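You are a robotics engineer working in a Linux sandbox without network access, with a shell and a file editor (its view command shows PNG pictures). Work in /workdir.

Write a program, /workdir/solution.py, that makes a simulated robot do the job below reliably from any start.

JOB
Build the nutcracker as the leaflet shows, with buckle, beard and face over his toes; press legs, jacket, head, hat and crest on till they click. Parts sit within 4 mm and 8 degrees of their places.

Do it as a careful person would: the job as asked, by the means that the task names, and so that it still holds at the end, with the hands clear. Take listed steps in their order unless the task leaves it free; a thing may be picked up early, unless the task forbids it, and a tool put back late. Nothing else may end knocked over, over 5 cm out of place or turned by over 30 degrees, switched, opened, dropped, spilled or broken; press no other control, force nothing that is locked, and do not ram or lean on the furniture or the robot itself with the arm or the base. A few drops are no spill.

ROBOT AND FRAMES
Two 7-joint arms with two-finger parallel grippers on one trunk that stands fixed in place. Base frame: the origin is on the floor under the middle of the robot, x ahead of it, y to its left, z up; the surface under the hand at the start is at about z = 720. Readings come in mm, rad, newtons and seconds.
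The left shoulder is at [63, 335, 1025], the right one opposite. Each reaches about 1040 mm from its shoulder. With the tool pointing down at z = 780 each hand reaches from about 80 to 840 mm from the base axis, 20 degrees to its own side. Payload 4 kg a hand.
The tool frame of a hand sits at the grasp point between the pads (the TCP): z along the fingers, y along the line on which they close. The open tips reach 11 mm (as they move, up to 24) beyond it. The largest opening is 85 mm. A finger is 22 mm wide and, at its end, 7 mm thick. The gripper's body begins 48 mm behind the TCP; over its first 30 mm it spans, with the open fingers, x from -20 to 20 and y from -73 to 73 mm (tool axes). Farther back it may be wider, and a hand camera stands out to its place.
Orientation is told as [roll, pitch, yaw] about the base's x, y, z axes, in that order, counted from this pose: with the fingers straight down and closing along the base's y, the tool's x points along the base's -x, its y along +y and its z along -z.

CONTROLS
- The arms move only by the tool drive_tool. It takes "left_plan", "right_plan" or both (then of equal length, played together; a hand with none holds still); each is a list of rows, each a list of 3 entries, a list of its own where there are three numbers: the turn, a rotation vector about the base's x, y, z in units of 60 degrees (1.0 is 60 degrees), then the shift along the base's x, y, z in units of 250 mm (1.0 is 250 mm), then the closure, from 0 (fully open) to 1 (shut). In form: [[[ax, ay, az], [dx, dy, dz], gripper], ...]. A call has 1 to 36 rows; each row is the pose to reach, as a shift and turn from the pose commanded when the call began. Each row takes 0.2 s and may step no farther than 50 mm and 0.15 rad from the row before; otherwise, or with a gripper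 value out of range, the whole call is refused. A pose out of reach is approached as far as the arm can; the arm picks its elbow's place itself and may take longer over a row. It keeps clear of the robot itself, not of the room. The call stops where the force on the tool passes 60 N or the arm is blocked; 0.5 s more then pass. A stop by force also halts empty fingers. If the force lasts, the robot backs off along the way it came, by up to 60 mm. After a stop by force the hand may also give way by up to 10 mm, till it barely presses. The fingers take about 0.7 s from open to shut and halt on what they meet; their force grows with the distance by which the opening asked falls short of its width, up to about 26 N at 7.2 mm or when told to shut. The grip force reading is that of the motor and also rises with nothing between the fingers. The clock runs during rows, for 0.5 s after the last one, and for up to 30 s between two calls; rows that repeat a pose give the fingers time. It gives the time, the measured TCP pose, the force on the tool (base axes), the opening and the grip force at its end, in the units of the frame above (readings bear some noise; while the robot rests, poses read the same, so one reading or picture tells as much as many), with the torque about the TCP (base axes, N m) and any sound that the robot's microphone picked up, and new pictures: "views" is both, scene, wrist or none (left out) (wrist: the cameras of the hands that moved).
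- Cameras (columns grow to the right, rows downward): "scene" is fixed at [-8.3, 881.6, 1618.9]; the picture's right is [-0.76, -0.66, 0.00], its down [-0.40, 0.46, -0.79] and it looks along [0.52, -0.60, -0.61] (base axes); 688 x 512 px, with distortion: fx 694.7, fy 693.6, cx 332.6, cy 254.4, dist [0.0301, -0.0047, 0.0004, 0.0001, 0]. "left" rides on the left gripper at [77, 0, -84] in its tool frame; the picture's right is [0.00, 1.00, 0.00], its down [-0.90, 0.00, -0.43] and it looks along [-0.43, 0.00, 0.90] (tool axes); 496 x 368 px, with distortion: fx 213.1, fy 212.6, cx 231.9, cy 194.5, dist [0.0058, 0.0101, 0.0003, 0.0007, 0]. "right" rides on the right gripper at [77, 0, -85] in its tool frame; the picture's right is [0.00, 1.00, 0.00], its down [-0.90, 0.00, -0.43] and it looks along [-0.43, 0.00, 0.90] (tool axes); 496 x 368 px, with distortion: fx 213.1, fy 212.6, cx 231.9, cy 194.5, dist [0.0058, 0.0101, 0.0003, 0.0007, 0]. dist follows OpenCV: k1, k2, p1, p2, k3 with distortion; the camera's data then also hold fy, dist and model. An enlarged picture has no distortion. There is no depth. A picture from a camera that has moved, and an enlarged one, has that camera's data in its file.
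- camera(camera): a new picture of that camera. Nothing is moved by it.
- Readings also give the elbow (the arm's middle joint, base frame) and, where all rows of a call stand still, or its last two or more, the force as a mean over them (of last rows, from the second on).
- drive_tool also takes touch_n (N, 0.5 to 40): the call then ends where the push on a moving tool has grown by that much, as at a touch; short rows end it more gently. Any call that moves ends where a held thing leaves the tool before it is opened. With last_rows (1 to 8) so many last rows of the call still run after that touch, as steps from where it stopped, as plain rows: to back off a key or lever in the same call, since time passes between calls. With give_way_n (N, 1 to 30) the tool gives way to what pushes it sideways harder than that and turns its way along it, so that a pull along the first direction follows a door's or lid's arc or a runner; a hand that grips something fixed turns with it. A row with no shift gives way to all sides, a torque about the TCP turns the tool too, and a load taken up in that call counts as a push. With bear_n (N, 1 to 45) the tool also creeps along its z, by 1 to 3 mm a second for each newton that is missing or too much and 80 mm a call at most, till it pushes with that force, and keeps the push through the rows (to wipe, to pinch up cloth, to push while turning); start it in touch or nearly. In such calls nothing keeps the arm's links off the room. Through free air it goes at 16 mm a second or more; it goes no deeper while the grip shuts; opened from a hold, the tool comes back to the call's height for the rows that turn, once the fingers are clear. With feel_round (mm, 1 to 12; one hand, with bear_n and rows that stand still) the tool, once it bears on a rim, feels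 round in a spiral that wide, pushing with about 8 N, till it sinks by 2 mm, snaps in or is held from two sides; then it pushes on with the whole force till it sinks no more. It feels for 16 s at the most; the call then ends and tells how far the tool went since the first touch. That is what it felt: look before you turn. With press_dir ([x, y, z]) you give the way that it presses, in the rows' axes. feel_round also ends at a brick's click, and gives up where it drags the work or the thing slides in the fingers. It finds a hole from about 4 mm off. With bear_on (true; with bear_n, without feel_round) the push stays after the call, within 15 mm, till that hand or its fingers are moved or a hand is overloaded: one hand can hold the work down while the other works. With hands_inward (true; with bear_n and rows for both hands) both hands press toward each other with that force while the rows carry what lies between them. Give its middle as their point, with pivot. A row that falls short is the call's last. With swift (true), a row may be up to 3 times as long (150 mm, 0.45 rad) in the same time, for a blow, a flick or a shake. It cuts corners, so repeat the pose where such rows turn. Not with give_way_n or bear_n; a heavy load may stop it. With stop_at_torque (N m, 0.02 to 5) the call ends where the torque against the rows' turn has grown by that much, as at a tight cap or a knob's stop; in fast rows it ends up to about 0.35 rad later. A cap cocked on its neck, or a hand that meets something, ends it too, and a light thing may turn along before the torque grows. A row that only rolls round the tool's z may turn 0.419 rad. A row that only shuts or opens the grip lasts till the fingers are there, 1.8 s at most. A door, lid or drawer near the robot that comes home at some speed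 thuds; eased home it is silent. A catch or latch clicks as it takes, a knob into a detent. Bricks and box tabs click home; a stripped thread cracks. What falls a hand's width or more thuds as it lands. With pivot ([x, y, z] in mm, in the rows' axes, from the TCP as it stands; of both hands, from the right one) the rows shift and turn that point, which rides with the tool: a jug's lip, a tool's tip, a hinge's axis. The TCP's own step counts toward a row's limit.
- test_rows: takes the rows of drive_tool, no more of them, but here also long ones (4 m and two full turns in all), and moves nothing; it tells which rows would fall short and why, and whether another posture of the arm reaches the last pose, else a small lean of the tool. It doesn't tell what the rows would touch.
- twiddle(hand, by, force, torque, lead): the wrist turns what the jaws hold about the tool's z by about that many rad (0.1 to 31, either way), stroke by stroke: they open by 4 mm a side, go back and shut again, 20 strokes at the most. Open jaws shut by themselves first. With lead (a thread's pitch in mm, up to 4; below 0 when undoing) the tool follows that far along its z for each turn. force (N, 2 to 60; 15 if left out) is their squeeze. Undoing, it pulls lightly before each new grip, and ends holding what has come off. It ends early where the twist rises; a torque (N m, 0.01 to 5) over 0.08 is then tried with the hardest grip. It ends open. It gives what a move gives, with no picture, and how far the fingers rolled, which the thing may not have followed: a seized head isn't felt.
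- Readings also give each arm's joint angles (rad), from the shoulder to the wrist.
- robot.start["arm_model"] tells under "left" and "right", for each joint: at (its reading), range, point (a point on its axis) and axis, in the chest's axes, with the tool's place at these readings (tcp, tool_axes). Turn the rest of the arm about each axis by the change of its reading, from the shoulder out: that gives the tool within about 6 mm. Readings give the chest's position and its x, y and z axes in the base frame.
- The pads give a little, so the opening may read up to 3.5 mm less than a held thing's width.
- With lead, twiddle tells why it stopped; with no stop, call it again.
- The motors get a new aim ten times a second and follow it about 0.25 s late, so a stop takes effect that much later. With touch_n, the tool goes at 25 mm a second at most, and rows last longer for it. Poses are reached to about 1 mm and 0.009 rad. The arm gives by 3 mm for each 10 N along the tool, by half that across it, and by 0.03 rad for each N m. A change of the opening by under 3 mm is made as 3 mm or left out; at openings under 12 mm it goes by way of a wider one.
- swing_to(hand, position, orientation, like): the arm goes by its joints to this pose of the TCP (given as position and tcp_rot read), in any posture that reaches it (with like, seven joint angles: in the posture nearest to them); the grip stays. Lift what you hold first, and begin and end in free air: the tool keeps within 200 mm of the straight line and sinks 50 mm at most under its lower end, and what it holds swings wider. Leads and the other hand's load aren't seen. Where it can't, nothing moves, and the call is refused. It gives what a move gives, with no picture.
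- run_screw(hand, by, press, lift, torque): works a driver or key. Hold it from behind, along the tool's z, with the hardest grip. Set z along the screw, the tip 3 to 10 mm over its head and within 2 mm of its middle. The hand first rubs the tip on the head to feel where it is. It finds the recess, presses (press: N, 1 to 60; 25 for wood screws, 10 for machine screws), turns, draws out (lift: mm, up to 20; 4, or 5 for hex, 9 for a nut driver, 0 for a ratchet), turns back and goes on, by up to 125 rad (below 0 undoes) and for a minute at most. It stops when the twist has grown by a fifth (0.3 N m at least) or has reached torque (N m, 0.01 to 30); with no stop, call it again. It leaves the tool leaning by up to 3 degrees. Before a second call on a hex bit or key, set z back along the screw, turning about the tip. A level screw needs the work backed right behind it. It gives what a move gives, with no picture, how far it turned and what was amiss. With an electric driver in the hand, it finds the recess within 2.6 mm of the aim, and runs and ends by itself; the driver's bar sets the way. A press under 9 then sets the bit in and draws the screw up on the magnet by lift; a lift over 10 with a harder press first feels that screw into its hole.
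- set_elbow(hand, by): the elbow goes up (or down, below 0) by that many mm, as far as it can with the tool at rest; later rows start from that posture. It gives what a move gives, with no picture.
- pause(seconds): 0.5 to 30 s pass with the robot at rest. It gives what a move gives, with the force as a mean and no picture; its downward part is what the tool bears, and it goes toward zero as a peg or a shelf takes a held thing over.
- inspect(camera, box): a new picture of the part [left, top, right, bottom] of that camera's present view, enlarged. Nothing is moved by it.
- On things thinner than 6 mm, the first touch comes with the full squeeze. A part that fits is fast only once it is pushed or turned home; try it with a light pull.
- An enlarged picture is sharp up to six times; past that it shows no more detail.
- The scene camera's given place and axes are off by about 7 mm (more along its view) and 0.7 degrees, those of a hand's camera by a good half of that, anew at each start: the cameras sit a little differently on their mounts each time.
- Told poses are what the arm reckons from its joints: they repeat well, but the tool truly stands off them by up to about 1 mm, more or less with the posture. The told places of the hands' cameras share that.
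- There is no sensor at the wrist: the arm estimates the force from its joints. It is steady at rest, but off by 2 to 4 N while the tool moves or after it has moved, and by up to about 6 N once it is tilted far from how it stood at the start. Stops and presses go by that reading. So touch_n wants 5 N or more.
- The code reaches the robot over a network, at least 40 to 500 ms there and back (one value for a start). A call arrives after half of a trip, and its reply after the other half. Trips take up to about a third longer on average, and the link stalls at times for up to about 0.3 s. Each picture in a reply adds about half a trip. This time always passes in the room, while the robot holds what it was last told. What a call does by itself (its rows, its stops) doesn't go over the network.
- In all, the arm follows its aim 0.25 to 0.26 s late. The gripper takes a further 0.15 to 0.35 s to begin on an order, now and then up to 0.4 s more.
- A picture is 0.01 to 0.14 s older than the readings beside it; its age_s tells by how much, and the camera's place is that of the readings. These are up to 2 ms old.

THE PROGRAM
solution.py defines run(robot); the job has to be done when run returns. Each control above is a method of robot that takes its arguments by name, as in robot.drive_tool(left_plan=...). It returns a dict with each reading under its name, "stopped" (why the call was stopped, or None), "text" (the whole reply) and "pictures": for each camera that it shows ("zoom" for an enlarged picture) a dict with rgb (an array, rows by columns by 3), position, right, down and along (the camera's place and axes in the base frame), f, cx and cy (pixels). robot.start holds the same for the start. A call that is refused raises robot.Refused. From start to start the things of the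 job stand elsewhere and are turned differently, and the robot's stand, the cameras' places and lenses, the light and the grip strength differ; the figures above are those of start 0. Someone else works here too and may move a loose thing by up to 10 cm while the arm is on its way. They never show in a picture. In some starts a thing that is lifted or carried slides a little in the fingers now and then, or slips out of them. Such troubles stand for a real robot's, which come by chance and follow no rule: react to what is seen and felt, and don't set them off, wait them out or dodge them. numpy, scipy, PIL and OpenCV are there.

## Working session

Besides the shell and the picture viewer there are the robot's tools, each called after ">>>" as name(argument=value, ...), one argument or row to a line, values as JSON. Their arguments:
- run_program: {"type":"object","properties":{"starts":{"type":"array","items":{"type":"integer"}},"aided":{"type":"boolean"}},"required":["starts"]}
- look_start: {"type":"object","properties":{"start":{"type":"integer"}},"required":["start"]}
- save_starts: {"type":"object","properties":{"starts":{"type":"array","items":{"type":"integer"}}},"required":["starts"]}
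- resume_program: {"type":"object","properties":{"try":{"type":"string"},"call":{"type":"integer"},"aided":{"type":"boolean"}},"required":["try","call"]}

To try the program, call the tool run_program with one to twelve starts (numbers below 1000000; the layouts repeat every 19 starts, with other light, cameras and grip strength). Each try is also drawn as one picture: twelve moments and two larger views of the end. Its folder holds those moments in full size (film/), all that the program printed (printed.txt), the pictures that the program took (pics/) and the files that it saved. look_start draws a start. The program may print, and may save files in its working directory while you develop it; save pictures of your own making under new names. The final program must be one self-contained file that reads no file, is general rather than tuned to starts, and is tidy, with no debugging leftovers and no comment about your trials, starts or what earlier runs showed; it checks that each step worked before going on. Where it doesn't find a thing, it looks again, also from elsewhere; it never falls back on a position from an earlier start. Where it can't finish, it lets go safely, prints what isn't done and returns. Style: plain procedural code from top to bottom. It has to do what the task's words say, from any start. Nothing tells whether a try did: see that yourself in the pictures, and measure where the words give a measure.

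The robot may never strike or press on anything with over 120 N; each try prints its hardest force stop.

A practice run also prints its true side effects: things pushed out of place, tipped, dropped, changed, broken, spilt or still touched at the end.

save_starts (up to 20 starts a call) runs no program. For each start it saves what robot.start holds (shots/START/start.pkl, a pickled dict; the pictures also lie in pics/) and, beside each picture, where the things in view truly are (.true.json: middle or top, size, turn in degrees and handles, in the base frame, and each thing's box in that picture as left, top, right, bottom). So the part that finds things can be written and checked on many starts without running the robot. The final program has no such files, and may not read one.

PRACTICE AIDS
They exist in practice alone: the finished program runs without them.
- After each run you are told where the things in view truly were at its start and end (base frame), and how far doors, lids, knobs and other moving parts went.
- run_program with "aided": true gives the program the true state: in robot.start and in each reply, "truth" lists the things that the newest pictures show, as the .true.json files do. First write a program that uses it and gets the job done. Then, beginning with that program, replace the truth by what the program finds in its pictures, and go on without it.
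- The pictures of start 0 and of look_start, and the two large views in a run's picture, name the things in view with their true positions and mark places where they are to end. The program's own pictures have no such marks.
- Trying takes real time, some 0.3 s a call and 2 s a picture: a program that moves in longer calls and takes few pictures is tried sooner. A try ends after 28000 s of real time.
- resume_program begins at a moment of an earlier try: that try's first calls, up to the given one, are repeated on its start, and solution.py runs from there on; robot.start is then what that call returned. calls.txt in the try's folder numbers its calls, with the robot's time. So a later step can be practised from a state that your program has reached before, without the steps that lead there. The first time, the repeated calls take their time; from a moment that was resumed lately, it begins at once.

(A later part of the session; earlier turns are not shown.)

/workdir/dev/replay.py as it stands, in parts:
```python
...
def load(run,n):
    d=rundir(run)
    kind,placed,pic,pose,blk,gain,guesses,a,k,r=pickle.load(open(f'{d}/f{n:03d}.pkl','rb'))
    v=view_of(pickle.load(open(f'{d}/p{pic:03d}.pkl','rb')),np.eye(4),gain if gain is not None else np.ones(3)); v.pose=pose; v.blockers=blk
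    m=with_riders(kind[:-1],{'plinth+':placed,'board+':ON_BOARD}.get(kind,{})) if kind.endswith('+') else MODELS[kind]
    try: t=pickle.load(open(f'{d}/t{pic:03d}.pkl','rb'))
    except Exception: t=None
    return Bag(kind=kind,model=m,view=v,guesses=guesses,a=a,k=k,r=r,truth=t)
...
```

```bash
cd /workdir && cat src/f_steps.py
```

```text
# ---------------------------------------------------------------- the steps of the leaflet

LEG_PLACES = [shift(14.5, 0, 24), shift(-14.5, 0, 24)]
ARM_PLACES = [shift(32.8, 0, 189), shift(-32.8, 0, 189) @ turn('z', 180)]
STEPS = {       # part: its places on the plinth, what carries it, how far it slides on, whether it clicks
    'leg 1': (LEG_PLACES, ['plinth'], 13, True),
    'leg 2': (LEG_PLACES, ['plinth'], 13, True),
    'skirt': ([shift(0, 0, 92)], ['leg 1', 'leg 2'], 11, False),
    'belt': ([shift(0, 0, 120)], ['skirt'], 23, False),
    'jacket': ([shift(0, 0, 131)], ['skirt', 'belt'], 12, True),
    'arm 1': (ARM_PLACES, ['jacket'], 12.5, False),
    'arm 2': (ARM_PLACES, ['jacket'], 12.5, False),
    'head': ([shift(0, 0, 197)], ['jacket'], 11, True),
    'hat': ([shift(0, 0, 239)], ['head'], 11, True),
    'crest': ([shift(0, 0, 279)], ['hat'], 9, True),
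    'staff': ([shift(-47, -28, 6.5)], ['plinth'], 17.5, False),
}


def hover(name):
    """How far above its place a part is held before it goes on."""
    return STEPS[name][2] + (20 if name == 'staff' else 7)


def backed_off(hand, pose, rise=0):
    """The two poses by which the open hand comes to this one or leaves it, the farther first."""
    away = unit(rise * UP - pose[:3, 2])
    return within_reach(hand, shift(65 * away) @ pose), shift(28 * away) @ pose


def draw_back(hand):
    """Takes the open hand away from a part: back along its fingers, or upward where that leaves more room."""
    now, cloud = tool(hand), obstacles()
    ways = [backed_off(hand, now, rise) for rise in (0, 0.5, 1.5, 10)]
    ways = [np.array([*between(now, near, step=7), *between(near, far, step=19), far]) for far, near in ways]
    drive(hand, max(ways, key=lambda poses: clearance(hand, poses[:6], hand.opening, cloud).clip(max=6).sum().round()))


def let_go(hand, rest):
    """Opens the fingers, leaving the part at this pose."""
    JOB.poses[hand.load], hand.load = rest, None
    fingers(hand, opening_for(hand.width))
    draw_back(hand)


def find_again(hand, name, left_at):
    """Waits for a part to come to rest, then looks where it had been, and all over if it isn't there."""
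    JOB.fallen.add(name)
    JOB.reply = JOB.robot.pause(seconds=2)
    if apart(left_at, JOB.poses[name])[0] > 150 or not look_at_part(hand, name, True):
        JOB.poses[name] = shift(*left_at[:2, 3], JOB.table)
        search_for(name)


def lose(hand):
    name, hand.load = hand.load, None
    print(f'The {name} slipped out of the {hand.name} hand.')
    fingers(hand, 85)
    find_again(hand, name, tool(hand) @ hand.hold)


def take(name, move):
    """Grips the part and lifts it. Returns early, to have the move planned anew, where things aren't as planned."""
    hand, model = move.hand, model_of(name)
    middle = shift(model.middle * UP)
    grip, planned = move.grip, move.start
    grasp, JOB.poses[name] = planned @ grip, planned
    hand.opening = opening_for(move.width)
    if faceless(name, apply(grip, hand.mount[:3, 3])) and stand_to_see(hand, name, planned, [(0, -1, 1.2)]):
        if not look_at_part(hand, name, True):
            return search_for(name)
    far, near = backed_off(hand, grasp)
    if not travel(hand, far, then=[near, grasp, shift(28 * UP) @ grasp]):
        return JOB.shunned.append((hand, grasp))
    if not look_at_part(hand, name, True):
        return search_for(name)
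    moved, swung = apart(JOB.poses[name] @ middle, planned @ middle)
    grasp = JOB.poses[name] @ grip
    if moved > 8 or swung > 8 or np.isinf(tightness(hand, grasp, move.width, obstacles(name)) + effort(hand, grasp)):
        return
    seen, near = JOB.poses[name], backed_off(hand, grasp)[1]
    if (drive(hand, [*between(tool(hand), near, step=5), *between(near, grasp, step=4), grasp], touch_n=10)
            and look_at_part(hand, name, False) and apart(JOB.poses[name] @ middle, seen @ middle)[0] < 3):
        settle(hand, JOB.poses[name] @ grip)
        if move.width - 7 < fingers(hand, 0) < move.width + 4:
            return lift(hand, name, grip, move.lean)
        fingers(hand, opening_for(move.width))
    JOB.shunned.append((hand, grasp))
    drive(hand, [*between(tool(hand), near, step=10), *between(near, far), far])


def lift(hand, name, grip, lean):
    hand.load, hand.width = name, float(reading(hand, 'finger_gap'))
    hand.hold = inverse(tool(hand)) @ JOB.poses[name]
    hand.hold[1, 3] = inverse(grip)[1, 3] + (hand.hold[1, :3] - inverse(grip)[1, :3]) @ -grip[:3, 3]
    slide(hand, shift(28 * UP) @ tool(hand), step=6)
    if not look_at_load(hand, lean) and not still_held(hand):
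        lose(hand)


def holds_steady(hand):
    """Measures the held part anew. Tells whether it sits about as before; puts it aside if it can't be made out."""
    before = hand.hold
    if look_at_load(hand):
        return max(apart(hand.hold, before)) < 4
    start_over(hand)
    return False


def lower(hand, rest):
    """Lowers the held part till it touches, and leaves it there."""
    touch_down(hand, shift(-1.5 * UP) @ rest @ inverse(hand.hold))
    if still_held(hand):
        let_go(hand, rest)


def put_aside(hand):
    """Lays the held part on a free spot, turned as it is or, the staff, flat. Tells whether the hand is rid of it."""
    held, model = tool(hand) @ hand.hold, model_of(hand.load)
    if hand.load == 'staff' and held[2, 2] > 0.7:
        held = min(held @ turn('y', 90), held @ turn('y', -90), key=lambda pose: (pose @ inverse(hand.hold))[2, 2])
    underneath = np.r_[apply(held, model.middle)[:2], apply(held, model.corners)[:, 2].min()]
    cloud = obstacles(hand.load)
    for yaw, spot in product((0, 45, -45, 90, -90, 135, -135, 180), free_spots(hand.load, cloud)):
        rest = shift(spot) @ turn('z', yaw) @ shift(-underneath) @ held
        pose = rest @ inverse(hand.hold)
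        if (hand.load and effort(hand, pose) + tightness(hand, shift(20 * UP) @ pose, hand.width, cloud) < 9
                and travel(hand, shift(40 * UP) @ pose, then=[pose])):
            lower(hand, rest)
    return hand.load is None


def start_over(hand):
    """Puts the held part aside and finds it there, so that it can be taken anew. Tells whether it did."""
    name = hand.load
    if not still_held(hand) or not put_aside(hand):
        return False
    left_at = JOB.poses[name]
    under = shift(*apply(left_at, model_of(name).middle * UP)[:2], JOB.table)
    JOB.poses[name] = under @ max(resting_poses(name), key=lambda pose: np.sum(pose[:3, :3] * left_at[:3, :3] * [1, 1, 9]))
    find_again(hand, name, left_at)
    return True


def set_down(hand, rest):
    """Puts the held part down on the table, to be taken anew."""
    pose = rest @ inverse(hand.hold)
    if not travel(hand, shift(25 * UP) @ pose, then=[pose]):
        JOB.shunned.append((hand, pose))
    elif holds_steady(hand):
        slide(hand, shift(10 * UP) @ rest @ inverse(hand.hold))
        lower(hand, rest)


def lookout(hand, above, carriers):
    """A pose near this one above the carriers from which the camera sees their top well."""
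    points = np.vstack([apply(JOB.poses[name], model_of(name).skin[::10]) for name in carriers])
    target = above @ hand.hold
    points = points[np.argsort(norm(points - target[:3, 3]))[:80]]
    aside = unit(above[:3, 0] * [1, 1, 0] + 1e-3 * above[:3, 2])
    poses = [within_reach(hand, shift(up * UP - across * aside) @ above @ shift(0, 0, -back))
             for up in (18, 40, 65, 90) for across in (0, 35, 70) for back in (0, 50)]
    rooms = clearance(hand, np.array(poses), hand.width, obstacles(hand.load), True)
    costs = []
    for pose, room in zip(poses, rooms):
        hand.lens.pose = pose @ hand.mount
        eye = hand.lens.pose[:3, 3]
        others = [name for name in JOB.poses if name != hand.load]
        covered = hidden(blockers(hand, pose, points.mean(0), 30, others), points, eye) | ~in_picture(hand.lens, points)
        steep = unit(eye - points.mean(0))[2]
        costs.append(3 * covered.mean() + norm(eye - points.mean(0)) / 250 - steep + apart(pose, above)[0] / 400
                     + 10 * (room < (1 if pose is poses[0] else 12)) + 10 * (not in_reach(posture(hand, pose))))
    return poses[np.argmin(costs)] if min(costs) < 9 else above


def measure_figure(hand, place, carriers):
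    """Measures the figure, then the parts that carry this place. Gives the place's pose, or None if they have gone."""
    plinth, whole = JOB.poses['plinth'], with_riders('plinth', JOB.placed)
    part = merged([(model_of(name), JOB.placed.get(name, np.eye(4))) for name in carriers])
    view = snap(hand, apply(plinth, part.corners), 25, without=['plinth', *JOB.placed])
    guesses = [plinth @ turn('z', yaw) for yaw in (0, -3, 3, -6, 6)]
    fit = locate(whole, view, guesses, (9, 9, 0), 1.5, (4, 4, 0.7, 0.15, 0.15, 2), keep=3)
    if fit.quality < LIKELY:
        return None
    set_pose('plinth', fit.pose)
    view.blockers = blockers(hand, tool(hand), apply(fit.pose, part.middle), 40, carriers)
    return refine(part, fit.pose, view, np.eye(3), np.array([0.7, 0.7, 0.4, 0.3, 0.3, 1]), 1.2) @ place


def find_tip(hand, top):
    """Rests the staff on the plinth beside its hole, to learn just where its tip is under the fingers."""
    sides = np.array([tool(hand) @ shift(0, side, 0) for side in (8, -8)])
    rooms = [clearance(hand, shift(-down * UP) @ sides, hand.width, obstacles('staff')) for down in (0, 20)]
    slide(hand, sides[np.minimum(*rooms).argmax()])
    touch_down(hand, shift(-32 * UP) @ tool(hand))
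    held = tool(hand) @ hand.hold
    foot = look_at_tip(hand, np.r_[held[:2, 3], top])
    lean = np.cross(held[:3, 2], unit(apply(held, 80 * UP) - foot))
    hand.hold = inverse(tool(hand)) @ frame(spin(lean) @ held[:3, :3], foot)
    slide(hand, shift(5 * UP) @ tool(hand))


def put_on(hand, name, place):
    """Slides the held part onto its place, presses it home and lets go. Gives 'on', 'blocked' or None."""
    _, carriers, depth, clicks = STEPS[name]
    seat = JOB.poses['plinth'] @ place @ inverse(hand.hold)
    rise = shift(hover(name) * UP)
    if not travel(hand, lookout(hand, rise @ seat, carriers), then=[rise @ seat, seat]):
        return JOB.shunned.append((hand, seat))
    if not holds_steady(hand):
        return None
    target = measure_figure(hand, place, carriers)
    if target is None:
        JOB.shunned.append((hand, seat))
        return search_for('plinth')
    seat = target @ inverse(hand.hold)
    if not travel(hand, rise @ seat, then=[seat]):
        return JOB.shunned.append((hand, seat))
    if not holds_steady(hand):
        return None
    if name == 'staff':
        find_tip(hand, target[2, 3] + depth)
    seat = target @ inverse(hand.hold)
    mouth = apply(hand.hold, np.array([-13.3, 0, -12]) if kind_of(name) == 'arm' else np.zeros(3))
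    settle(hand, shift((depth + 4) * UP) @ seat, mouth)

    def to_go():
        return tool(hand)[2, 3] - seat[2, 3]

    JOB.clicked = False
    touch_down(hand, shift(-(to_go() + 1) * UP) @ tool(hand))
    if name == 'staff' and to_go() > depth - 3:
        press(hand, 9, [tool(hand)] * 2, feel_round=4)
    if to_go() > 2:
        start = tool(hand)
        wiggle = [shift(1.5 * np.cos(a), 1.5 * np.sin(a), 0) @ about(apply(start, mouth), turn('z', 4 * np.sin(a / 2))) @ start
                  for a in np.arange(1, 13) * np.pi / 3]
        press(hand, 9, wiggle + [start] * 2)
    if not still_held(hand):
        return None
    if to_go() > min(depth - 4, 8) and not JOB.clicked:
        slide(hand, rise @ seat, step=6)
        return 'blocked'
    for force in (22, 32) if clicks else ():
        if not JOB.clicked and to_go() > -4:
            press(hand, force, [tool(hand)] * 8)
    let_go(hand, target)
    return 'on'


def push_down(name, force):
    """Presses on the top of a part with shut fingers."""
    spot = apply(JOB.poses[name], np.array([-8 * (kind_of(name) == 'arm'), 0, model_of(name).corners[:, 2].max()]))
    poses = np.array([shift(spot) @ turn('z', heading) @ turn('y', -tilt) @ turn('z', roll) @ DOWN @ shift(0, 0, -tip(0))
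                      for heading, tilt in [(0, 0), *product((-45, 0, 45), (10, 20))] for roll in range(0, 360, 15)])
    cloud = obstacles(name)
    options = [(cost, hand, pose) for hand in HANDS.values() for cost, pose in zip(
        effort(hand, poses) + 30 * (1 + poses[:, 2, 2]) + 9 * ramp(clearance(hand, poses, 0, cloud), 6, 2), poses)]
    for cost, hand, pose in sorted(options, key=lambda option: option[0])[:6]:
        if cost < 9:
            fingers(hand, 0)
            if travel(hand, shift(15 * UP) @ pose, then=[pose]):
                touch_down(hand, shift(-3 * UP) @ pose)
                press(hand, force, [tool(hand)] * 8)
                slide(hand, within_reach(hand, shift(35 * UP) @ pose), step=10)
                fingers(hand, 85)
                return hand


def make_sure(hand, name, place):
    """Looks at a part that has been let go, and presses on it till it is home. Tells whether it is."""
    clicks, wanted = STEPS[name][3], JOB.poses['plinth'] @ place
    for force in (25, 35, 45, 0) if clicks else (10, 15, 0):
        seen = look_at_place(hand, name, wanted)
        JOB.poses[name] = seen.pose if seen else wanted
        if not seen or not force or name in ('belt', 'staff') or (JOB.clicked if clicks else seen.high < 1.8):
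            break
        hand = push_down(name, force) or hand
    right = bool(seen) and seen.right
    if clicks and JOB.clicked != right:
        print(f'The {name} has clicked on but seems out of place.' if JOB.clicked else f'The {name} gave no click.')
    return right or (clicks and JOB.clicked)


def fit_part(name):
    """Takes the part to its place, by as many moves and tries as that needs."""
    places = [place for place in STEPS[name][0] if all(apart(place, taken)[0] > 1 for taken in JOB.placed.values())]
    options = [(place, copy) for place in places for copy in turned_copies(name, place)]
    JOB.shunned, JOB.cramped, blocks = [], False, 0
    for _ in range(30):
        hand = next((hand for hand in HANDS.values() if hand.load), None)
        if hand and not still_held(hand):
            lose(hand)
            continue
        move = plan(name, [JOB.poses['plinth'] @ copy for _, copy in options], hand)
        if move is None:
            if JOB.cramped and hand and start_over(hand):
                continue
            if JOB.cramped and not JOB.shunned:
                raise GiveUp(f'no grip takes the {name} to its place')
            JOB.shunned, JOB.cramped = [], True
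        elif hand is None:
            take(name, move)
        elif move.goal is None:
            set_down(hand, move.end)
        else:
            place, copy = options[move.goal]
            outcome = put_on(hand, name, copy)
            place = place @ turn('y', HANG * (kind_of(name) == 'arm'))
            blocks += outcome == 'blocked'
            if outcome == 'blocked' and name == 'skirt':
                hand.hold = hand.hold @ turn('z', 90)       # its two holes can't be seen from above
            if outcome == 'blocked' and blocks % 3 == 0:
                start_over(hand)
            if outcome == 'on' and make_sure(hand, name, place):
                JOB.placed[name] = place
                JOB.poses[name] = JOB.poses['plinth'] @ place
                return
    raise GiveUp(f'the {name} would not go on')


def get_bearings():
    survey(['leaflet', 'board', 'plinth'])
    JOB.table = np.mean([calibrate(hand) for hand in list(HANDS.values())[::-1]])
    survey(['leaflet', 'board', *LOOSE])
    JOB.top = table_top()


def look_over():
    """The parts that a last look doesn't find in their places; the crest stands for all that is under it."""
    hands = sorted(HANDS.values(), key=lambda hand: norm(reading(hand, 'position') - JOB.poses['plinth'][:3, 3]))
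    return [name for name in ('crest', 'arm 1', 'arm 2')
            if not any((seen := look_at_place(hand, name, JOB.poses[name])) and seen.right for hand in hands)]


def run(robot):
    begin(robot)
    try:
        get_bearings()
        for name in STEPS:
            fit_part(name)
        amiss = look_over()
        print(f'All parts are on, but these seem out of place: {", ".join(amiss)}.' if amiss else 'The nutcracker is built.')
    except (GiveUp, robot.Refused) as reason:
        print(f'Stopped: {reason}. Not done: {", ".join(name for name in STEPS if name not in JOB.placed) or "the last look"}.')
    for hand in sorted(HANDS.values(), key=lambda hand: hand.load is None):
        try:
            if hand.load and still_held(hand) and not put_aside(hand):
                print(f'There is no safe place to leave the {hand.load}.')
            park(hand)
        except (GiveUp, robot.Refused) as reason:
            print(f'Stopped: {reason}.')
```

```bash
cd /workdir && cat src/e_plan.py
```

```text
# ---------------------------------------------------------------- planning grips

def grip_lines(point, widest, headings=(0,), dislike=0.0, slant=0, lean=0):
    """Ways to close the fingers about a point of a part; heading 0 closes along its y.

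    A slant tips the closing line toward the part's axis. So does a lean, but the part then rights itself in the grip.
    """
    return [Bag(pose=turn('z', heading * bool(slant)) @ shift(point) @ turn('z', heading * (not slant)) @ turn('x', slant)
                @ DOWN, widest=widest, dislike=dislike, lean=lean, skew=11 if slant % 90 else 3.5) for heading in headings]


def round_from(least):
    """Headings at least so many degrees off the part's front and back."""
    return [heading for heading in range(0, 360, 15) if least <= heading % 180 <= 180 - least]


SQUARE = (0, 90, 180, 270)
GRIP_LINES = {
    'leg': grip_lines((0, 0, 58), 27),
    'skirt': grip_lines((0, 0, 41), 19, SQUARE) + grip_lines((0, 0, 14), 59, round_from(0), 0.8),
    'belt': grip_lines((0, 0, 8), 53, round_from(30)),
    'jacket': (grip_lines((0, 0, 48), 57, round_from(60)) + grip_lines((0, 0, 54), 68, (0, 180), 0.5)
               + grip_lines((0, 0, 74), 15, SQUARE, 0.8) + grip_lines((0, -25, 29), 59, range(0, 360, 30), 1, 90)
               + grip_lines((0, 25, 29), 59, range(0, 360, 30), 1, -90)),
    'arm': (sum((grip_lines((9.5, 0, -1), 23, (0, 180), abs(lean) / 5, lean=lean) for lean in (0, -8, 8, -12, 12, -16, 16, -20, 20)), [])
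            + grip_lines((7.7, 0, -20), 21.5, (0, 180), 1) + grip_lines((7.7, 0, -38), 21.5, round_from(0), 2)),
    'head': grip_lines((0, 0, 30), 49, round_from(30)),
    'hat': grip_lines((0, 0, 30), 57),
    'crest': (grip_lines((0, 0, 18), 20) + grip_lines((0, 0, 14), 29, dislike=1.5, slant=90)
              + sum((grip_lines((0, 0, 14), 33, dislike=2.5, slant=slant) for slant in (-60, -40, -20, 20, 40, 60)), [])),
    'staff': (grip_lines((0, 0, 100), 10) + grip_lines((0, 0, 70), 10, dislike=0.2)
              + grip_lines((0, 0, 161), 19, dislike=1.5)),
}
TILTS = [0] + [side * tilt for tilt in (5, 12, 25, 38, 50, 63, 76, 90, 102, 115, 130) for side in (1, -1)]
PAD_SPOTS = [(0, 16, 0), (0, 10, 0.25), (0, 7, 0.5), (0, 5, 0.8), (6, 5, 1.1), (-6, 5, 1.1), (0, 3, 1.8)]     # aside, deep, dislike
FITS_EVERY = {'leg': 15, 'hat': 15, 'crest': 15, 'staff': 15, 'skirt': 180}       # degrees


def opening_for(width):
    return np.minimum(width + (9 if JOB.cramped else 14), 85)


def pinch(points):
    """What the pads would meet, from points about the finger tips: its width, its middle, and by how far the two
    touches miss each other. None if a small error in placing the pads would change the width."""
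    edge = np.maximum(np.abs(points[:, 0]) - 11, np.abs(points[:, 2] + 19) - 19)
    if not (edge < -2).any() or np.ptp(points[edge < 2, 1]) - np.ptp(points[edge < -2, 1]) > 3:
        return None
    points = points[edge < 0]
    low, high = points[:, 1].min(), points[:, 1].max()
    one, other = points[points[:, 1] < low + 0.4, ::2], points[points[:, 1] > high - 0.4, ::2]
    return Bag(width=high - low, middle=(high + low) / 2, skew=cKDTree(one).query(other)[0].min())


def blindness(kind, eye):
    """How badly a camera at this point of the part's frame can tell the part's pose."""
    model = MODELS[kind]
    points, normals = [values[::1 + len(values) // 200] for values in (model.skin, model.normal)]
    points = points[np.sum(unit(eye - points) * normals, 1) > 0.3]
    heights = points[~hidden(model.solids, points, eye), 2]
    return 2 * ramp(np.ptp(heights) / np.ptp(model.skin[:, 2]), 0.6, 0.3) + 0.5 * faceless(kind, eye)


def grips_of(kind):
    """All grips of a part: tool poses in the part's frame, with widths and dislikes."""
    if kind not in JOB.grips:
        firm = build(firm_pieces(kind), 1.2)
        points, rows = np.float32(np.vstack([firm.skin, firm.edge[firm.sharp]])), []
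        for line, tilt, (aside, deep, shallow) in product(GRIP_LINES[kind], TILTS, PAD_SPOTS):
            tips = turn('y', tilt) @ shift(aside, 0, deep)
            met = pinch(apply(inverse(line.pose @ tips), points))
            if met and met.width < line.widest and met.skew < line.skew and (deep == 10 or not line.lean):
                pose = line.pose @ turn('x', -line.lean) @ tips @ shift(0, met.middle, -tip(met.width))
                if box_distance(pose[None], hand_boxes(met.width)[2:], points[::3])[0] > 1:
                    blind = blindness(kind, apply(pose, HANDS['left'].mount[:3, 3]))
                    rows.append((pose, met.width, line.dislike + shallow + blind, line.lean))
        JOB.grips[kind] = Bag(**dict(zip(('pose', 'width', 'dislike', 'lean'), map(np.array, zip(*rows)))))
    return JOB.grips[kind]


def roll_of(pose):
    """How far a lying part is rolled about its own axis."""
    return np.degrees(np.arctan2(pose[2, 1], -pose[2, 0]))


def turned_copies(name, pose):
    """The poses in which the part would do as well; a round one that lies gets its y axis level."""
    step = FITS_EVERY.get(kind_of(name), 360)
    first = -roll_of(pose) if step < 90 and pose[2, 2] < 0.7 else 0
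    return [pose @ turn('z', first + yaw) for yaw in range(0, 360, step)]


def table_top():
    """The part of the table that is known to be there: all that lies between the things on it."""
    feet = np.vstack([apply(pose, model_of(name).corners)[:, :2] for name, pose in JOB.poses.items()])
    return Delaunay(feet[ConvexHull(feet).vertices])


def free_spots(name, cloud):
    """A few roomy places on the table, among the things that stood there."""
    spots = np.mgrid[570:780:25, -500:550:25, :1].reshape(3, -1).T + JOB.table * UP
    for side in ((30, 0), (-30, 0), (0, 30), (0, -30)):
        spots = spots[JOB.top.find_simplex(spots[:, :2] + side) >= 0]
    room = cloud.tree.query(spots + 20 * UP)[0]
    worth = np.minimum(room, 120) - norm(spots - JOB.poses[name][:3, 3]) / 12 - np.abs(spots[:, 0] - 650) / 10
    chosen = []
    for i in np.argsort(-worth):
        if room[i] > 62 and len(chosen) < 5 and all(norm(spots[i] - other) > 80 for other in chosen):
            chosen.append(spots[i])
    return chosen


def halts(name, cloud, resting):
    """Poses in which the part could be put down on the way, to be taken anew."""
    kind = kind_of(name)
    rests = [] if kind in ('arm', 'staff') else [np.eye(4)]
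    if kind == 'arm' and resting[2, 2] < 0.7:
        rests += [shift(0, 0, 6.2) @ turn('y', 180), lying(kind, 0)[0], lying(kind, 180)[0]]
    elif resting[2, 2] < 0.7:
        rests += lying(kind, roll_of(turned_copies(name, resting)[0]))[:1]
    return [shift(spot) @ turn('z', yaw) @ rest for spot in free_spots(name, cloud) for rest in rests
            for yaw in range(0, 360, 15)]


def tightness(hand, pose, width, cloud, rise=25):
    """How cramped it is to take or leave a part at this tool pose and to rise from it; endless where the hand doesn't fit."""
    least = -2 if JOB.cramped else 1
    room = clearance(hand, np.array([pose, shift(rise * UP) @ pose]), width, cloud).min()
    if room > least:
        backed = np.array([pose @ shift(0, 0, -far) for far in (0, 30, 60)])
        room = min(room, clearance(hand, backed, opening_for(width), cloud).min())
    return 1.5 * (max(12 - room, 0) / 11) ** 2 + max(1 - room, 0) if room > least else np.inf


def plan(name, goals, holder=None):
    """The first move of the easiest chain of at most three that takes the part to one of the goals.

    A move takes the part with one hand and leaves it at a goal or on a free spot of the table. With a holder, the
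    first move goes on with the grip that this hand has.
    """
    grips, cloud, hands = grips_of(kind_of(name)), obstacles(name), list(HANDS.values())
    count = len(grips.pose)
    poses, widths = np.vstack([grips.pose] * 2), np.tile(grips.width, 2)
    dislikes, owners = np.tile(grips.dislike, 2) + 4, np.repeat([0, 1], count)
    starts = turned_copies(name, JOB.poses[name])
    if holder:
        poses, widths = np.vstack([poses, inverse(holder.hold)[None]]), np.r_[widths, holder.width]
        dislikes, owners, starts = np.r_[dislikes, np.inf], np.r_[owners, hands.index(holder)], []
    stations, cost, checked = [], np.zeros((0, len(poses))), np.zeros((0, len(poses)), bool)
    boxes = np.array([hand_boxes(gap) for gap in np.r_[widths, opening_for(widths)]])
    for with_halts in (False, True):
        added = halts(name, cloud, JOB.poses[name]) if with_halts else goals + starts
        rows = np.zeros((len(added), len(poses)))
        for row, station in zip(rows, added):
            tools = station @ poses
            row[(above_table(np.vstack([tools] * 2), boxes).reshape(2, -1) < (-2 if holder else 1.3)).any(0)] = np.inf
            for i, hand in enumerate(hands):
                wanted = (owners == i) & (row == 0)
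                row[wanted] = effort(hand, tools[wanted]) + 0.1 * with_halts
                if not with_halts and len(starts) and any(station is start for start in starts):
                    row[wanted] += 0.25 * ramp(np.sum(tools[wanted, :3, :3] * tool(hand)[:3, :3], (1, 2)), 3, 2.8)
        stations += added
        cost, checked = np.vstack([cost, rows]), np.vstack([checked, np.isinf(rows)])
        while chain := cheapest_chain(cost, dislikes, len(goals), len(starts), 3 if with_halts else 1):
            unchecked = [(station, grip, rivals) for station, grip, rivals in chain if not checked[station, grip]]
            if not unchecked:
                grip, end = chain[0][1], chain[0 if holder else 1][0]
                return Bag(hand=hands[owners[grip]], width=widths[grip], lean=grips.lean[grip % count],
                           start=stations[chain[0][0]], grip=poses[grip], end=stations[end],
                           goal=end if end < len(goals) else None)
            for station, grip, rivals in unchecked:
                order = np.argsort(np.where(checked[station], np.inf, cost[station] + rivals))
                for other in {grip, *order[:25 if with_halts else 8]}:
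                    if not checked[station, other]:
                        cost[station, other] += tightness(hands[owners[other]], stations[station] @ poses[other],
                                                          widths[other], cloud, hover(name) if station < len(goals) else 25)
                        checked[station, other] = True
    return None


def cheapest_chain(cost, dislikes, goals, starts, moves):
    """The (station, grip, cost of each grip otherwise) at each taking and leaving along the cheapest chain.

    Rows of cost are stations: goals, starts, then halts. Columns are grips; with no starts the last is in hand.
    """
    to_go = np.r_[np.zeros(goals), np.full(len(cost) - goals, np.inf)]
    stages = []
    for _ in range(moves):
        leaving = cost + to_go[:, None]
        carrying = leaving.min(0)
        taking = cost + (carrying + dislikes)
        stages.append((leaving.argmin(0), taking.argmin(1), carrying + dislikes))
        best = taking.min(1)
        to_go = np.r_[np.zeros(goals), np.full(starts, np.inf), best[goals + starts:]]
    if np.isinf(best[goals:goals + starts].min() if starts else carrying[-1]):
        return []
    chain, station = [], goals + best[goals:goals + starts].argmin() if starts else None
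    for leave, take, onward in stages[::-1]:
        grip, so_far = len(dislikes) - 1, np.full(len(dislikes), np.inf)
        if station is not None:
            grip, so_far = take[station], cost[station] + dislikes
            chain.append((station, grip, onward))
        station = leave[grip]
        chain.append((station, grip, so_far))
        if station < goals:
            return chain
```

```bash
cd /workdir && cat src/c_arm.py
```

```text
# ---------------------------------------------------------------- what the program knows

JOB = Bag()
HANDS = {}
DOWN = frame(np.diag([-1.0, 1.0, -1.0]))
UPPER_ARM, FOREARM, WRIST_TO_TCP = 420.8, 314.4, 309.5


class GiveUp(Exception):
    pass


def begin(robot):
    vars(JOB).update(robot=robot, reply=robot.start, table=720.0, poses={}, placed={}, shunned=[], grips={}, top=None,
                     fallen=set(), cramped=False, clicked=False)
    for name, side in (('left', 1), ('right', -1)):
        picture = robot.start['pictures'][name]
        hand = HANDS[name] = Bag(name=name, side=side, shoulder=np.array([61, 333 * side, 1025.0]), opening=85.0,
                                 eye_error=np.eye(4), doubt=6, gain=np.array([1.04, 1, 0.95]), load=None, hold=None)
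        hand.lens = view_of(picture, hand.eye_error, hand.gain)
        hand.mount = inverse(tool(hand)) @ hand.lens.told


def kind_of(name):
    return name.split()[0]


def model_of(name):
    return MODELS[kind_of(name)]


def reading(hand, what):
    return np.array(JOB.reply[f'{hand.name}_{what}'], float)


def tool(hand):
    return frame(Rot.from_euler('xyz', reading(hand, 'tcp_rot')).as_matrix(), reading(hand, 'position')) @ DOWN


def riders_of(name):
    """The parts that sit on the plinth or still on the board, with their places there."""
    if name != 'board':
        return JOB.placed if name == 'plinth' else {}
    return {part: seat for part, seat in ON_BOARD.items()
            if part not in JOB.poses or apart(JOB.poses[part], JOB.poses['board'] @ seat)[0] < 15}


def set_pose(name, pose):
    """Notes where a thing is; what sits on it goes with it."""
    riders = riders_of(name)
    JOB.poses[name] = pose if name in STEPS else levelled(pose)
    JOB.poses.update({part: JOB.poses[name] @ place for part, place in riders.items()})


# ---------------------------------------------------------------- reach and clearance

def tip(gap):
    """How far the finger tips stand beyond the TCP at this opening."""
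    return np.sqrt(57.15 ** 2 - (gap / 2 - 5) ** 2) - 32.1


def hand_boxes(gap):
    """The hand as boxes (x from, to, y from, to, z from, to) in the tool frame, each mirrored in y."""
    g, t = gap / 2, tip(gap)
    wide = max(g + 36, 70)
    knuckle = -47 - 11 * ramp(gap, 66, 35)
    return np.array([[-11, 11, g, g + 7.5, t - 38, t], [-8, 8, g, g + 14, t - 40, t - 6],
                     [-20, 20, 0.6 * g, g + 35, -60, t - 39], [-20, 20, -wide, wide, -90, knuckle],
                     [-20, 20, -min(g + 46, wide), min(g + 46, wide), -70, -47],
                     [-27, 27, -39, 39, -230, -88], [-38, 38, -27, 27, -230, -99], [-54, -29, -18, 18, -120, -82],
                     [37, 98, -14, 14, -124, -81], [0, 80, -47, 47, -172, -137], [-52, 52, -52, 52, -360, -230]])


def load_boxes(name):
    return np.array([np.c_[rings.min((0, 1)), rings.max((0, 1))].ravel()
                     for colour, rings in SHAPES[kind_of(name)] if colour != 'hole'])


def box_distance(poses, boxes, points, mirror=True):
    """For each pose, the least distance from its boxes to the points (below 0 where they overlap)."""
    middles, halves = np.float32(boxes[:, ::2] + boxes[:, 1::2]) / 2, np.float32(boxes[:, 1::2] - boxes[:, ::2]) / 2
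    low, high = (middles - halves).min(0) - 40, (middles + halves).max(0) + 40
    out = np.full(len(poses), 40.0)
    for i, pose in enumerate(np.float32(poses)):
        local = pose[:3, :3].T @ points.T - (pose[:3, 3] @ pose[:3, :3])[:, None]
        if mirror:
            local[1] = np.abs(local[1])
        local = local[:, ((local > low[:, None]) & (local < high[:, None])).all(0)]
        if local.size:
            out[i] = min(40, (np.abs(local - middles[:, :, None]) - halves[:, :, None]).max(1).min())
    return out


def above_table(poses, boxes):
    """How far the lowest corner of the boxes stands above the table."""
    up = poses[..., 2, :3].copy()
    up[..., 1] = -np.abs(up[..., 1])
    lowest = np.minimum(up[..., None, :] * boxes[..., ::2], up[..., None, :] * boxes[..., 1::2]).sum(-1).min(-1)
    return poses[..., 2, 3] + lowest - JOB.table


def obstacles(without=None):
    """Points on everything that stands on the table."""
    clouds = [np.array([[0, 0, 0]])]
    for name, pose in JOB.poses.items():
        if name != without:
            model = model_of(name)
            every = max(1, round((4.5 / SPACING.get(kind_of(name), 2)) ** 2))
            clouds.append(apply(pose, np.vstack([model.skin[::every], model.edge[model.sharp][::3]])))
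    points = np.vstack(clouds)
    points = np.float32(points[np.abs(points[:, 2] - JOB.table) > 0.5])
    return Bag(points=points, tree=cKDTree(points))


def posture(hand, poses):
    """The arm with its elbow up: wrist and elbow, stretch, wrist bend, the forearm's roll and the whole roll."""
    fingers = poses[..., :3, 2]
    wrist = poses[..., :3, 3] - WRIST_TO_TCP * fingers
    stretch, out = norm(wrist - hand.shoulder), unit(wrist - hand.shoulder)
    along = np.clip((UPPER_ARM ** 2 - FOREARM ** 2 + stretch ** 2) / (2 * stretch), 0, UPPER_ARM - 0.5)[..., None]
    hinge = unit(np.cross(UP, out))
    lift = np.sqrt(UPPER_ARM ** 2 - along ** 2) * np.cross(out, hinge)
    forearm = unit(wrist - hand.shoulder - along * out - lift)
    across = np.cross(hinge, forearm)
    cosine = np.sum(forearm * fingers, -1)
    closing = poses[..., :3, 1]
    closing = closing - (np.sum(closing * forearm, -1) / (1.0001 + cosine))[..., None] * (forearm + fingers)
    return Bag(wrist=wrist, hub=hand.shoulder + along * out, lift=lift, hinge=hinge, stretch=stretch,
               bend=np.arccos(cosine.clip(-1, 1)),
               roll=np.arctan2(np.sum(fingers * hinge, -1), np.sum(fingers * across, -1)),
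               twist=np.arctan2(np.sum(closing * across, -1), -np.sum(closing * hinge, -1)))


def in_reach(arm):
    return (arm.stretch > 290) & (arm.stretch < 733.5) & (arm.bend < 1.95)


def wrap(angle):
    return (angle + np.pi) % (2 * np.pi) - np.pi


def effort(hand, poses):
    """How awkward the poses are for the arm; endless where it can't reach them, or a little above them."""
    arm = posture(hand, poses)
    raised = norm(arm.wrist + 30 * UP - hand.shoulder)
    cost = (1.2 * ramp(raised, 660, 730) ** 2 + ramp(arm.bend, 1.6, 1.95) + 0.3 * ramp(arm.bend, 0.4, 0.1)
            + 0.5 * ramp(np.abs(wrap(arm.twist - arm.roll)), 2.2, np.pi) + 0.5 * ramp(np.abs(arm.roll), 1.2, 2.2)
            + 0.4 * np.arccos(-poses[..., 2, 2].clip(-1, 1)) ** 2 + ramp(arm.hub[..., 2] + arm.lift[..., 2], 1425, 1445))
    failures = sum((np.sum(poses[..., :3, :3] * pose[:3, :3], (-1, -2)) > 2.8) & (norm(poses[..., :3, 3] - pose[:3, 3]) < 45)
                   for shunned_hand, pose in JOB.shunned if shunned_hand is hand)
    fair = in_reach(arm) & (raised < 733) & (poses[..., 2, 2] < 0.2) & (hand.side * arm.wrist[..., 1] > -180)
    return np.where(fair & (failures < 3), cost + 2 * failures, np.inf)


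def clearance(hand, poses, gap, cloud, loaded=False):
    """The least room around the hand, its forearm and, if loaded, what it holds."""
    boxes = hand_boxes(gap)
    room = np.minimum(box_distance(poses, boxes, cloud.points), above_table(poses, boxes))
    if loaded:
        room = np.minimum(room, box_distance(poses @ hand.hold, load_boxes(hand.load), cloud.points, mirror=False))
        corners = apply(hand.hold, model_of(hand.load).corners)
        room = np.minimum(room, (poses[:, 2, :3] @ corners.T).min(1) + poses[:, 2, 3] - JOB.table)
    arm = posture(hand, poses)
    sideways = norm(arm.lift)[:, None] * arm.hinge
    elbows = np.array([arm.hub + arm.lift * np.cos(a) + sideways * np.sin(a) for a in (-0.9, 0, 0.9)])
    spots = np.array([arm.wrist + (elbows - arm.wrist) * share for share in (0.2, 0.45, 0.7, 1)])
    return np.minimum(room, cloud.tree.query(spots, distance_upper_bound=100)[0].min((0, 1)) - 55)


# ---------------------------------------------------------------- moving

def between(start, end, turns=0, step=20, angle=0.12):
    """Poses from after start up to end: a straight shift, the shortest swing and a roll with extra whole turns."""
    axis = np.cross(start[:3, 2], end[:3, 2])
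    swing = unit(axis) * np.arctan2(norm(axis), start[:3, 2] @ end[:3, 2])
    roll = rotvec((spin(swing) @ start[:3, :3]).T @ end[:3, :3])[2] + 2 * np.pi * turns
    way = end[:3, 3] - start[:3, 3]
    count = int(np.ceil(max(norm(way) / step, np.hypot(norm(swing), roll) / angle, 1)))
    shares = np.arange(1, count + 1)[:, None] / count
    poses = np.tile(np.eye(4), (count, 1, 1))
    poses[:, :3, :3] = spin(shares * swing) @ start[:3, :3] @ spin(shares * roll * UP)
    poses[:, :3, 3] = start[:3, 3] + shares * way
    return poses


def rows_of(hand, start, poses):
    """The poses as rows; a turn goes on counting past half a circle."""
    rows, before = [], np.zeros(3)
    for pose in poses:
        short = rotvec(pose[:3, :3] @ start[:3, :3].T)
        before = min(short, short - 2 * np.pi * unit(short), key=lambda vector: norm(vector - before))
        rows.append([(before / np.radians(60)).tolist(), ((pose[:3, 3] - start[:3, 3]) / 250).tolist(),
                     float(np.clip(1 - hand.opening / 85, 0, 1))])
    return {f'{hand.name}_plan': rows}


def drive(hand, poses, **options):
    """Plays the poses as rows. Tells whether all were reached with no stop."""
    start, poses = tool(hand), list(poses)
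    while poses:
        count = next((i for i, pose in enumerate(poses) if i == 36 or apart(start, pose)[1] > 150), len(poses))
        JOB.reply = JOB.robot.drive_tool(**rows_of(hand, start, poses[:count]), **options)
        JOB.clicked |= 'snap' in JOB.reply['text']
        if JOB.reply['stopped'] or 'as far as the arm can' in JOB.reply['text']:
            return False
        start, poses = poses[count - 1], poses[count:]
    return True


def slide(hand, pose, step=20, **options):
    """A short straight move."""
    return drive(hand, [*between(tool(hand), pose, step=step, angle=0.08), pose], **options)


def settle(hand, pose, point=np.zeros(3)):
    """Nudges the hand until this point of the tool frame stands where the pose has it."""
    for share in (1, 0.7, 0.7, 0.7):
        now = tool(hand)
        miss = apply(pose, point) - apply(now, point)
        if apart(now, pose)[1] > 0.8:
            slide(hand, pose)
        elif norm(miss * [1, 1, 0.5]) > 0.8:
            slide(hand, shift(miss * share) @ now)


def ease_off(hand):
    """Takes back the push that stays after a touch or a press, with which the next move would plunge."""
    height = tool(hand)[2, 3]
    for _ in range(5):
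        push = reading(hand, 'force')[2] - hand.idle_force
        if push > 2 and tool(hand)[2, 3] < height + 0.8:
            slide(hand, shift(0.62 * push * UP) @ tool(hand))


def touch_down(hand, pose):
    """Goes slowly from free air down to this pose, or till the hand meets something."""
    hand.idle_force = reading(hand, 'force')[2]
    slide(hand, pose, step=2.5, touch_n=7.5)
    ease_off(hand)


def press(hand, force, rows, **options):
    drive(hand, rows, bear_n=force, press_dir=[0, 0, -1], **options)
    ease_off(hand)


def fingers(hand, opening):
    hand.opening = opening
    drive(hand, [tool(hand)])
    return float(reading(hand, 'finger_gap'))


def reachable(hand, poses):
    """Asks the robot whether the arm can follow these poses from where it stands."""
    picked = np.unique(np.linspace(0, len(poses) - 1, min(len(poses), 36)).round().astype(int))
    try:
        return 'every row is in reach' in JOB.robot.test_rows(**rows_of(hand, tool(hand), np.array(poses)[picked]))['text']
    except JOB.robot.Refused:
        return False


def ways_out(hand, pose, room, margin, wanted):
    """About so many chains of straight moves from this pose into the open, with no less room on the way than there."""
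    home = unit((hand.shoulder - pose[:3, 3]) * [1, 1, 0])
    usual = [UP, UP + 0.5 * home, -pose[:3, 2], UP + 1.5 * home, 0.2 * UP + home]
    around = [apply(turn('z', heading), home) + rise * UP for heading in range(0, 360, 30) for rise in (0.1, 1)]
    chain, reached, roots = [pose], [], []
    found = [chain] if room(pose[None])[0] >= margin else []
    for _ in range(5):
        least = min(room(chain[-1][None])[0] - 1, margin)
        for directions in (usual, around):
            for direction in unit(np.array(directions)):
                poses = np.array([shift(direction * far) @ chain[-1] for far in np.r_[7, 15:330:15]])
                rooms = np.full(len(poses), -np.inf)
                for part in np.split(np.arange(len(poses)), [2, 8]):
                    rooms[part] = np.where(in_reach(posture(hand, poses[part])), room(poses[part]), -np.inf)
                    if rooms[part].min() < least:
                        break
                good = np.cumprod(rooms >= least) > 0
                found += [chain + [out] for out in poses[good & (rooms >= margin)][::3]]
                reached += [(chain + [out], spare) for out, spare in zip(poses[good], rooms[good])]
            if len(found) >= wanted:
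                return found
        if not reached:
            break
        roots.append(chain[-1][:3, 3])
        chain = max(reached, key=lambda end: 20 * min(end[1], margin) + norm(end[0][-1][:3, 3] - roots).min())[0]
    return found


def routes(hand, goal):
    """Yields clear routes to the goal, the shortest first: the poses out of the start's surroundings, the extra
    turns on the way across, and the poses into the goal's."""
    start, cloud = tool(hand), obstacles(hand.load)
    gap = max(hand.opening, reading(hand, 'finger_gap'))
    joints = reading(hand, 'joint angles')
    rolled = hand.side * (joints[6] + joints[4])

    def room(poses):
        return clearance(hand, poses, gap, cloud, hand.load is not None)

    def length(chains):
        places = np.array([pose[:3, 3] for pose in chains[0] + chains[1]])
        off_table = 340 * ramp(places[:, 0], 570, 400).max() if hand.load else 0
        return norm(np.diff(places, axis=0)).sum() + off_table

    if room(goal[None])[0] < -2.5:
        return
    twists = [np.unwrap(np.r_[rolled, posture(hand, between(start, goal, turns)).twist])[-1] for turns in (0, -1, 1)]
    roll = np.clip(posture(hand, goal).roll, -1.6, 1.6)
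    windings = sorted((abs(twist - roll) - 0.5 * (turns == 0), turns) for twist, turns in zip(twists, (0, -1, 1)))
    for margin, wanted in ((22, 8), (10, 8), (8, 150)):
        outs, ins = [ways_out(hand, pose, room, margin, wanted) for pose in (start, goal)]
        pairs = sorted(product(outs[::1 + len(outs) // 80], [chain[::-1] for chain in ins[::1 + len(ins) // 80]]), key=length)
        for _, turns in windings[:2]:
            given = 0
            for out, into in pairs[:20] + pairs[20::1 + len(pairs) // (100 + wanted)]:
                poses = between(out[-1], into[0], turns)
                if (in_reach(posture(hand, poses)).all() and room(poses[2::5]).min(initial=40) >= margin
                        and room(poses).min() >= margin):
                    yield out, turns, into
                    given += 1
                    if given == 2:
                        break


def along(stops, step, angle, turns=0):
    """Poses that lead through the stops, with a halt at each."""
    return [pose for start, end in zip(stops, stops[1:]) if turns or max(apart(start, end)) > 0.01
            for pose in [*between(start, end, turns, step, angle), end]]


def travel(hand, goal, then=()):
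    """Goes to the goal by a clear route, provided that the arm can go on from there through the poses in then."""
    other = HANDS['left' if hand.name == 'right' else 'right']
    mine, theirs = [other.side * np.r_[pose[1, 3], posture(hand, pose).wrist[1]] for pose in (goal, tool(other))]
    if theirs.min() - mine.max() < 400 and apart(tool(other), park_pose(other))[0] > 30:
        park(other)
    for out, turns, into in routes(hand, goal):
        across = [out[-1], into[0]]
        if reachable(hand, along(out, 40, 0.2) + along(across, 40, 0.2, turns) + along(into, 40, 0.2) + [goal, *then]):
            speed = (45, 0.14) if hand.load else (75, 0.3)
            poses = along(out, 30, 0.12) + along(across, *speed, turns) + along(into, 30, 0.12)
            return drive(hand, poses + [goal], swift=hand.load is None)
    return False


def park_pose(hand):
    return shift(430, 600 * hand.side, 1000) @ turn('y', -5) @ turn('z', 180) @ DOWN


def tangled(hand):
    """Whether the arm has wound itself into a posture that hems it in."""
    joints = reading(hand, 'joint angles')
    return abs(joints[0]) > 2 or joints[1] < 0 or abs(joints[2]) > 1.8 or abs(joints[4]) > 2 or joints[5] < 0


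def park(hand):
    """Takes the hand out of the other's way, and untangles its arm."""
    pose = park_pose(hand)
    if travel(hand, pose) and not tangled(hand):
        return
    if apart(tool(hand), pose)[0] > 100 and not travel(hand, frame(tool(hand)[:3, :3], pose[:3, 3])):
        raise GiveUp(f'the {hand.name} arm finds no way back')
    angles = Rot.from_matrix((pose @ DOWN)[:3, :3]).as_euler('xyz')
    with suppress(JOB.robot.Refused):
        JOB.reply = JOB.robot.swing_to(hand=hand.name, position=pose[:3, 3].tolist(), orientation=angles.tolist(),
                                       like=[-0.7, 0.3, 0, 1.7, 0, 1.1, 0.7])


def within_reach(hand, pose):
    """The pose, drawn toward the shoulder as far as the arm needs."""
    arm = posture(hand, pose)
    return shift(unit((hand.shoulder - arm.wrist) * [1, 1, 0]) * max(0, arm.stretch - 720) * 1.15) @ pose
```

```bash
cd /workdir && ls -la /tmp/face.pkl && cat > /tmp/sc.py <<'E'
import pickle, numpy as np
D=pickle.load(open('/tmp/face.pkl','rb'))
A=np.arange(-180,180,3)
def test(name,fn,verbose=False):
    errs=[];marg=[]
    for run,n,eye,S in D:
        if eye[1]>0.25: continue
        s=fn(S); e=A[s.argmax()]; errs.append(e)
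        far=np.abs(A)>15; marg.append(s[np.abs(A)<=6].max()-s[far].max())
        if verbose and abs(e)>6: print('  ',run,n,eye.round(2),e,round(marg[-1],2))
    errs=np.abs(errs); marg=np.array(marg)
    print(name,len(errs),'>3:',(errs>3).sum(),'>6:',(errs>6).sum(),'>15:',(errs>15).sum(),'margin pct',np.percentile(marg,[2,5,10,25,50]).round(2))
def ranking(s): return (s[:,0]-0.3*s[:,1])/s[:,1].max()+(s[:,2]-0.35*s[:,3])/s[:,3].max()
test('full',lambda S:ranking(S[:,4:]))
for k in (0.2,0.3,0.4,0.5):
    test(f'face{k}',lambda S:(S[:,0]-k*S[:,1])/S[:,1].max())
for k in (0.3,0.4):
  for w in (1,2,4):
    test(f'face{k}+{w}full',lambda S:(S[:,0]-k*S[:,1])/S[:,1].max()+w*ranking(S[:,4:]))
  for w in (0.2,0.5):
    test(f'face{k}+{w}skin',lambda S:(S[:,0]-k*S[:,1])/S[:,1].max()+w*(S[:,2]-0.35*S[:,3])/S[:,3].max())
  for w in (1,2,4):
    test(f'face{k}+{w}col',lambda S:(S[:,0]-k*S[:,1])/S[:,1].max()+w*(S[:,6]-0.35*S[:,7])/S[:,7].max())
print(np.histogram([d[2][1] for d in D],bins=np.arange(-1,1.01,0.25)))
E
python3 /tmp/sc.py
```

```text
-rw-r--r-- 1 agent agent 2211610 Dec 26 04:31 /tmp/face.pkl
full 247 >3: 18 >6: 17 >15: 17 margin pct [-0.02 -0.01  0.01  0.04  0.11]
face0.2 247 >3: 15 >6: 15 >15: 15 margin pct [-0.08 -0.02  0.03  0.2   0.29]
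face0.3 247 >3: 11 >6: 11 >15: 10 margin pct [-0.04  0.02  0.05  0.19  0.29]
face0.4 247 >3: 7 >6: 7 >15: 5 margin pct [-0.01  0.03  0.06  0.18  0.27]
face0.5 247 >3: 2 >6: 2 >15: 1 margin pct [0.02 0.04 0.09 0.17 0.24]
face0.3+1full 247 >3: 8 >6: 8 >15: 7 margin pct [-0.02  0.04  0.1   0.29  0.43]
face0.3+2full 247 >3: 8 >6: 7 >15: 6 margin pct [-0.01  0.06  0.15  0.36  0.55]
face0.3+4full 247 >3: 6 >6: 5 >15: 5 margin pct [0.02 0.11 0.24 0.5  0.77]
face0.3+0.2skin 247 >3: 0 >6: 0 >15: 0 margin pct [0.05 0.11 0.16 0.25 0.36]
face0.3+0.5skin 247 >3: 5 >6: 4 >15: 3 margin pct [0.09 0.18 0.23 0.34 0.45]
face0.3+1col 247 >3: 10 >6: 9 >15: 8 margin pct [-0.04  0.01  0.07  0.24  0.33]
face0.3+2col 247 >3: 12 >6: 11 >15: 10 margin pct [-0.04  0.02  0.09  0.26  0.36]
face0.3+4col 247 >3: 12 >6: 11 >15: 11 margin pct [-0.08  0.02  0.09  0.26  0.4 ]
face0.4+1full 247 >3: 5 >6: 4 >15: 3 margin pct [0.01 0.07 0.12 0.29 0.42]
face0.4+2full 247 >3: 5 >6: 4 >15: 4 margin pct [0.02 0.09 0.18 0.37 0.55]
face0.4+4full 247 >3: 6 >6: 5 >15: 5 margin pct [0.05 0.14 0.25 0.51 0.77]
face0.4+0.2skin 247 >3: 0 >6: 0 >15: 0 margin pct [0.09 0.12 0.17 0.25 0.35]
face0.4+0.5skin 247 >3: 3 >6: 3 >15: 2 margin pct [0.11 0.19 0.24 0.35 0.45]
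face0.4+1col 247 >3: 9 >6: 8 >15: 7 margin pct [-0.01  0.04  0.08  0.24  0.32]
face0.4+2col 247 >3: 8 >6: 7 >15: 7 margin pct [-0.01  0.04  0.09  0.25  0.36]
face0.4+4col 247 >3: 10 >6: 9 >15: 9 margin pct [-0.05  0.05  0.11  0.26  0.41]
(array([16, 54, 81, 71, 25,  9, 15, 12]), array([-1.  , -0.75, -0.5 , -0.25,  0.  ,  0.25,  0.5 ,  0.75,  1.  ]))
```

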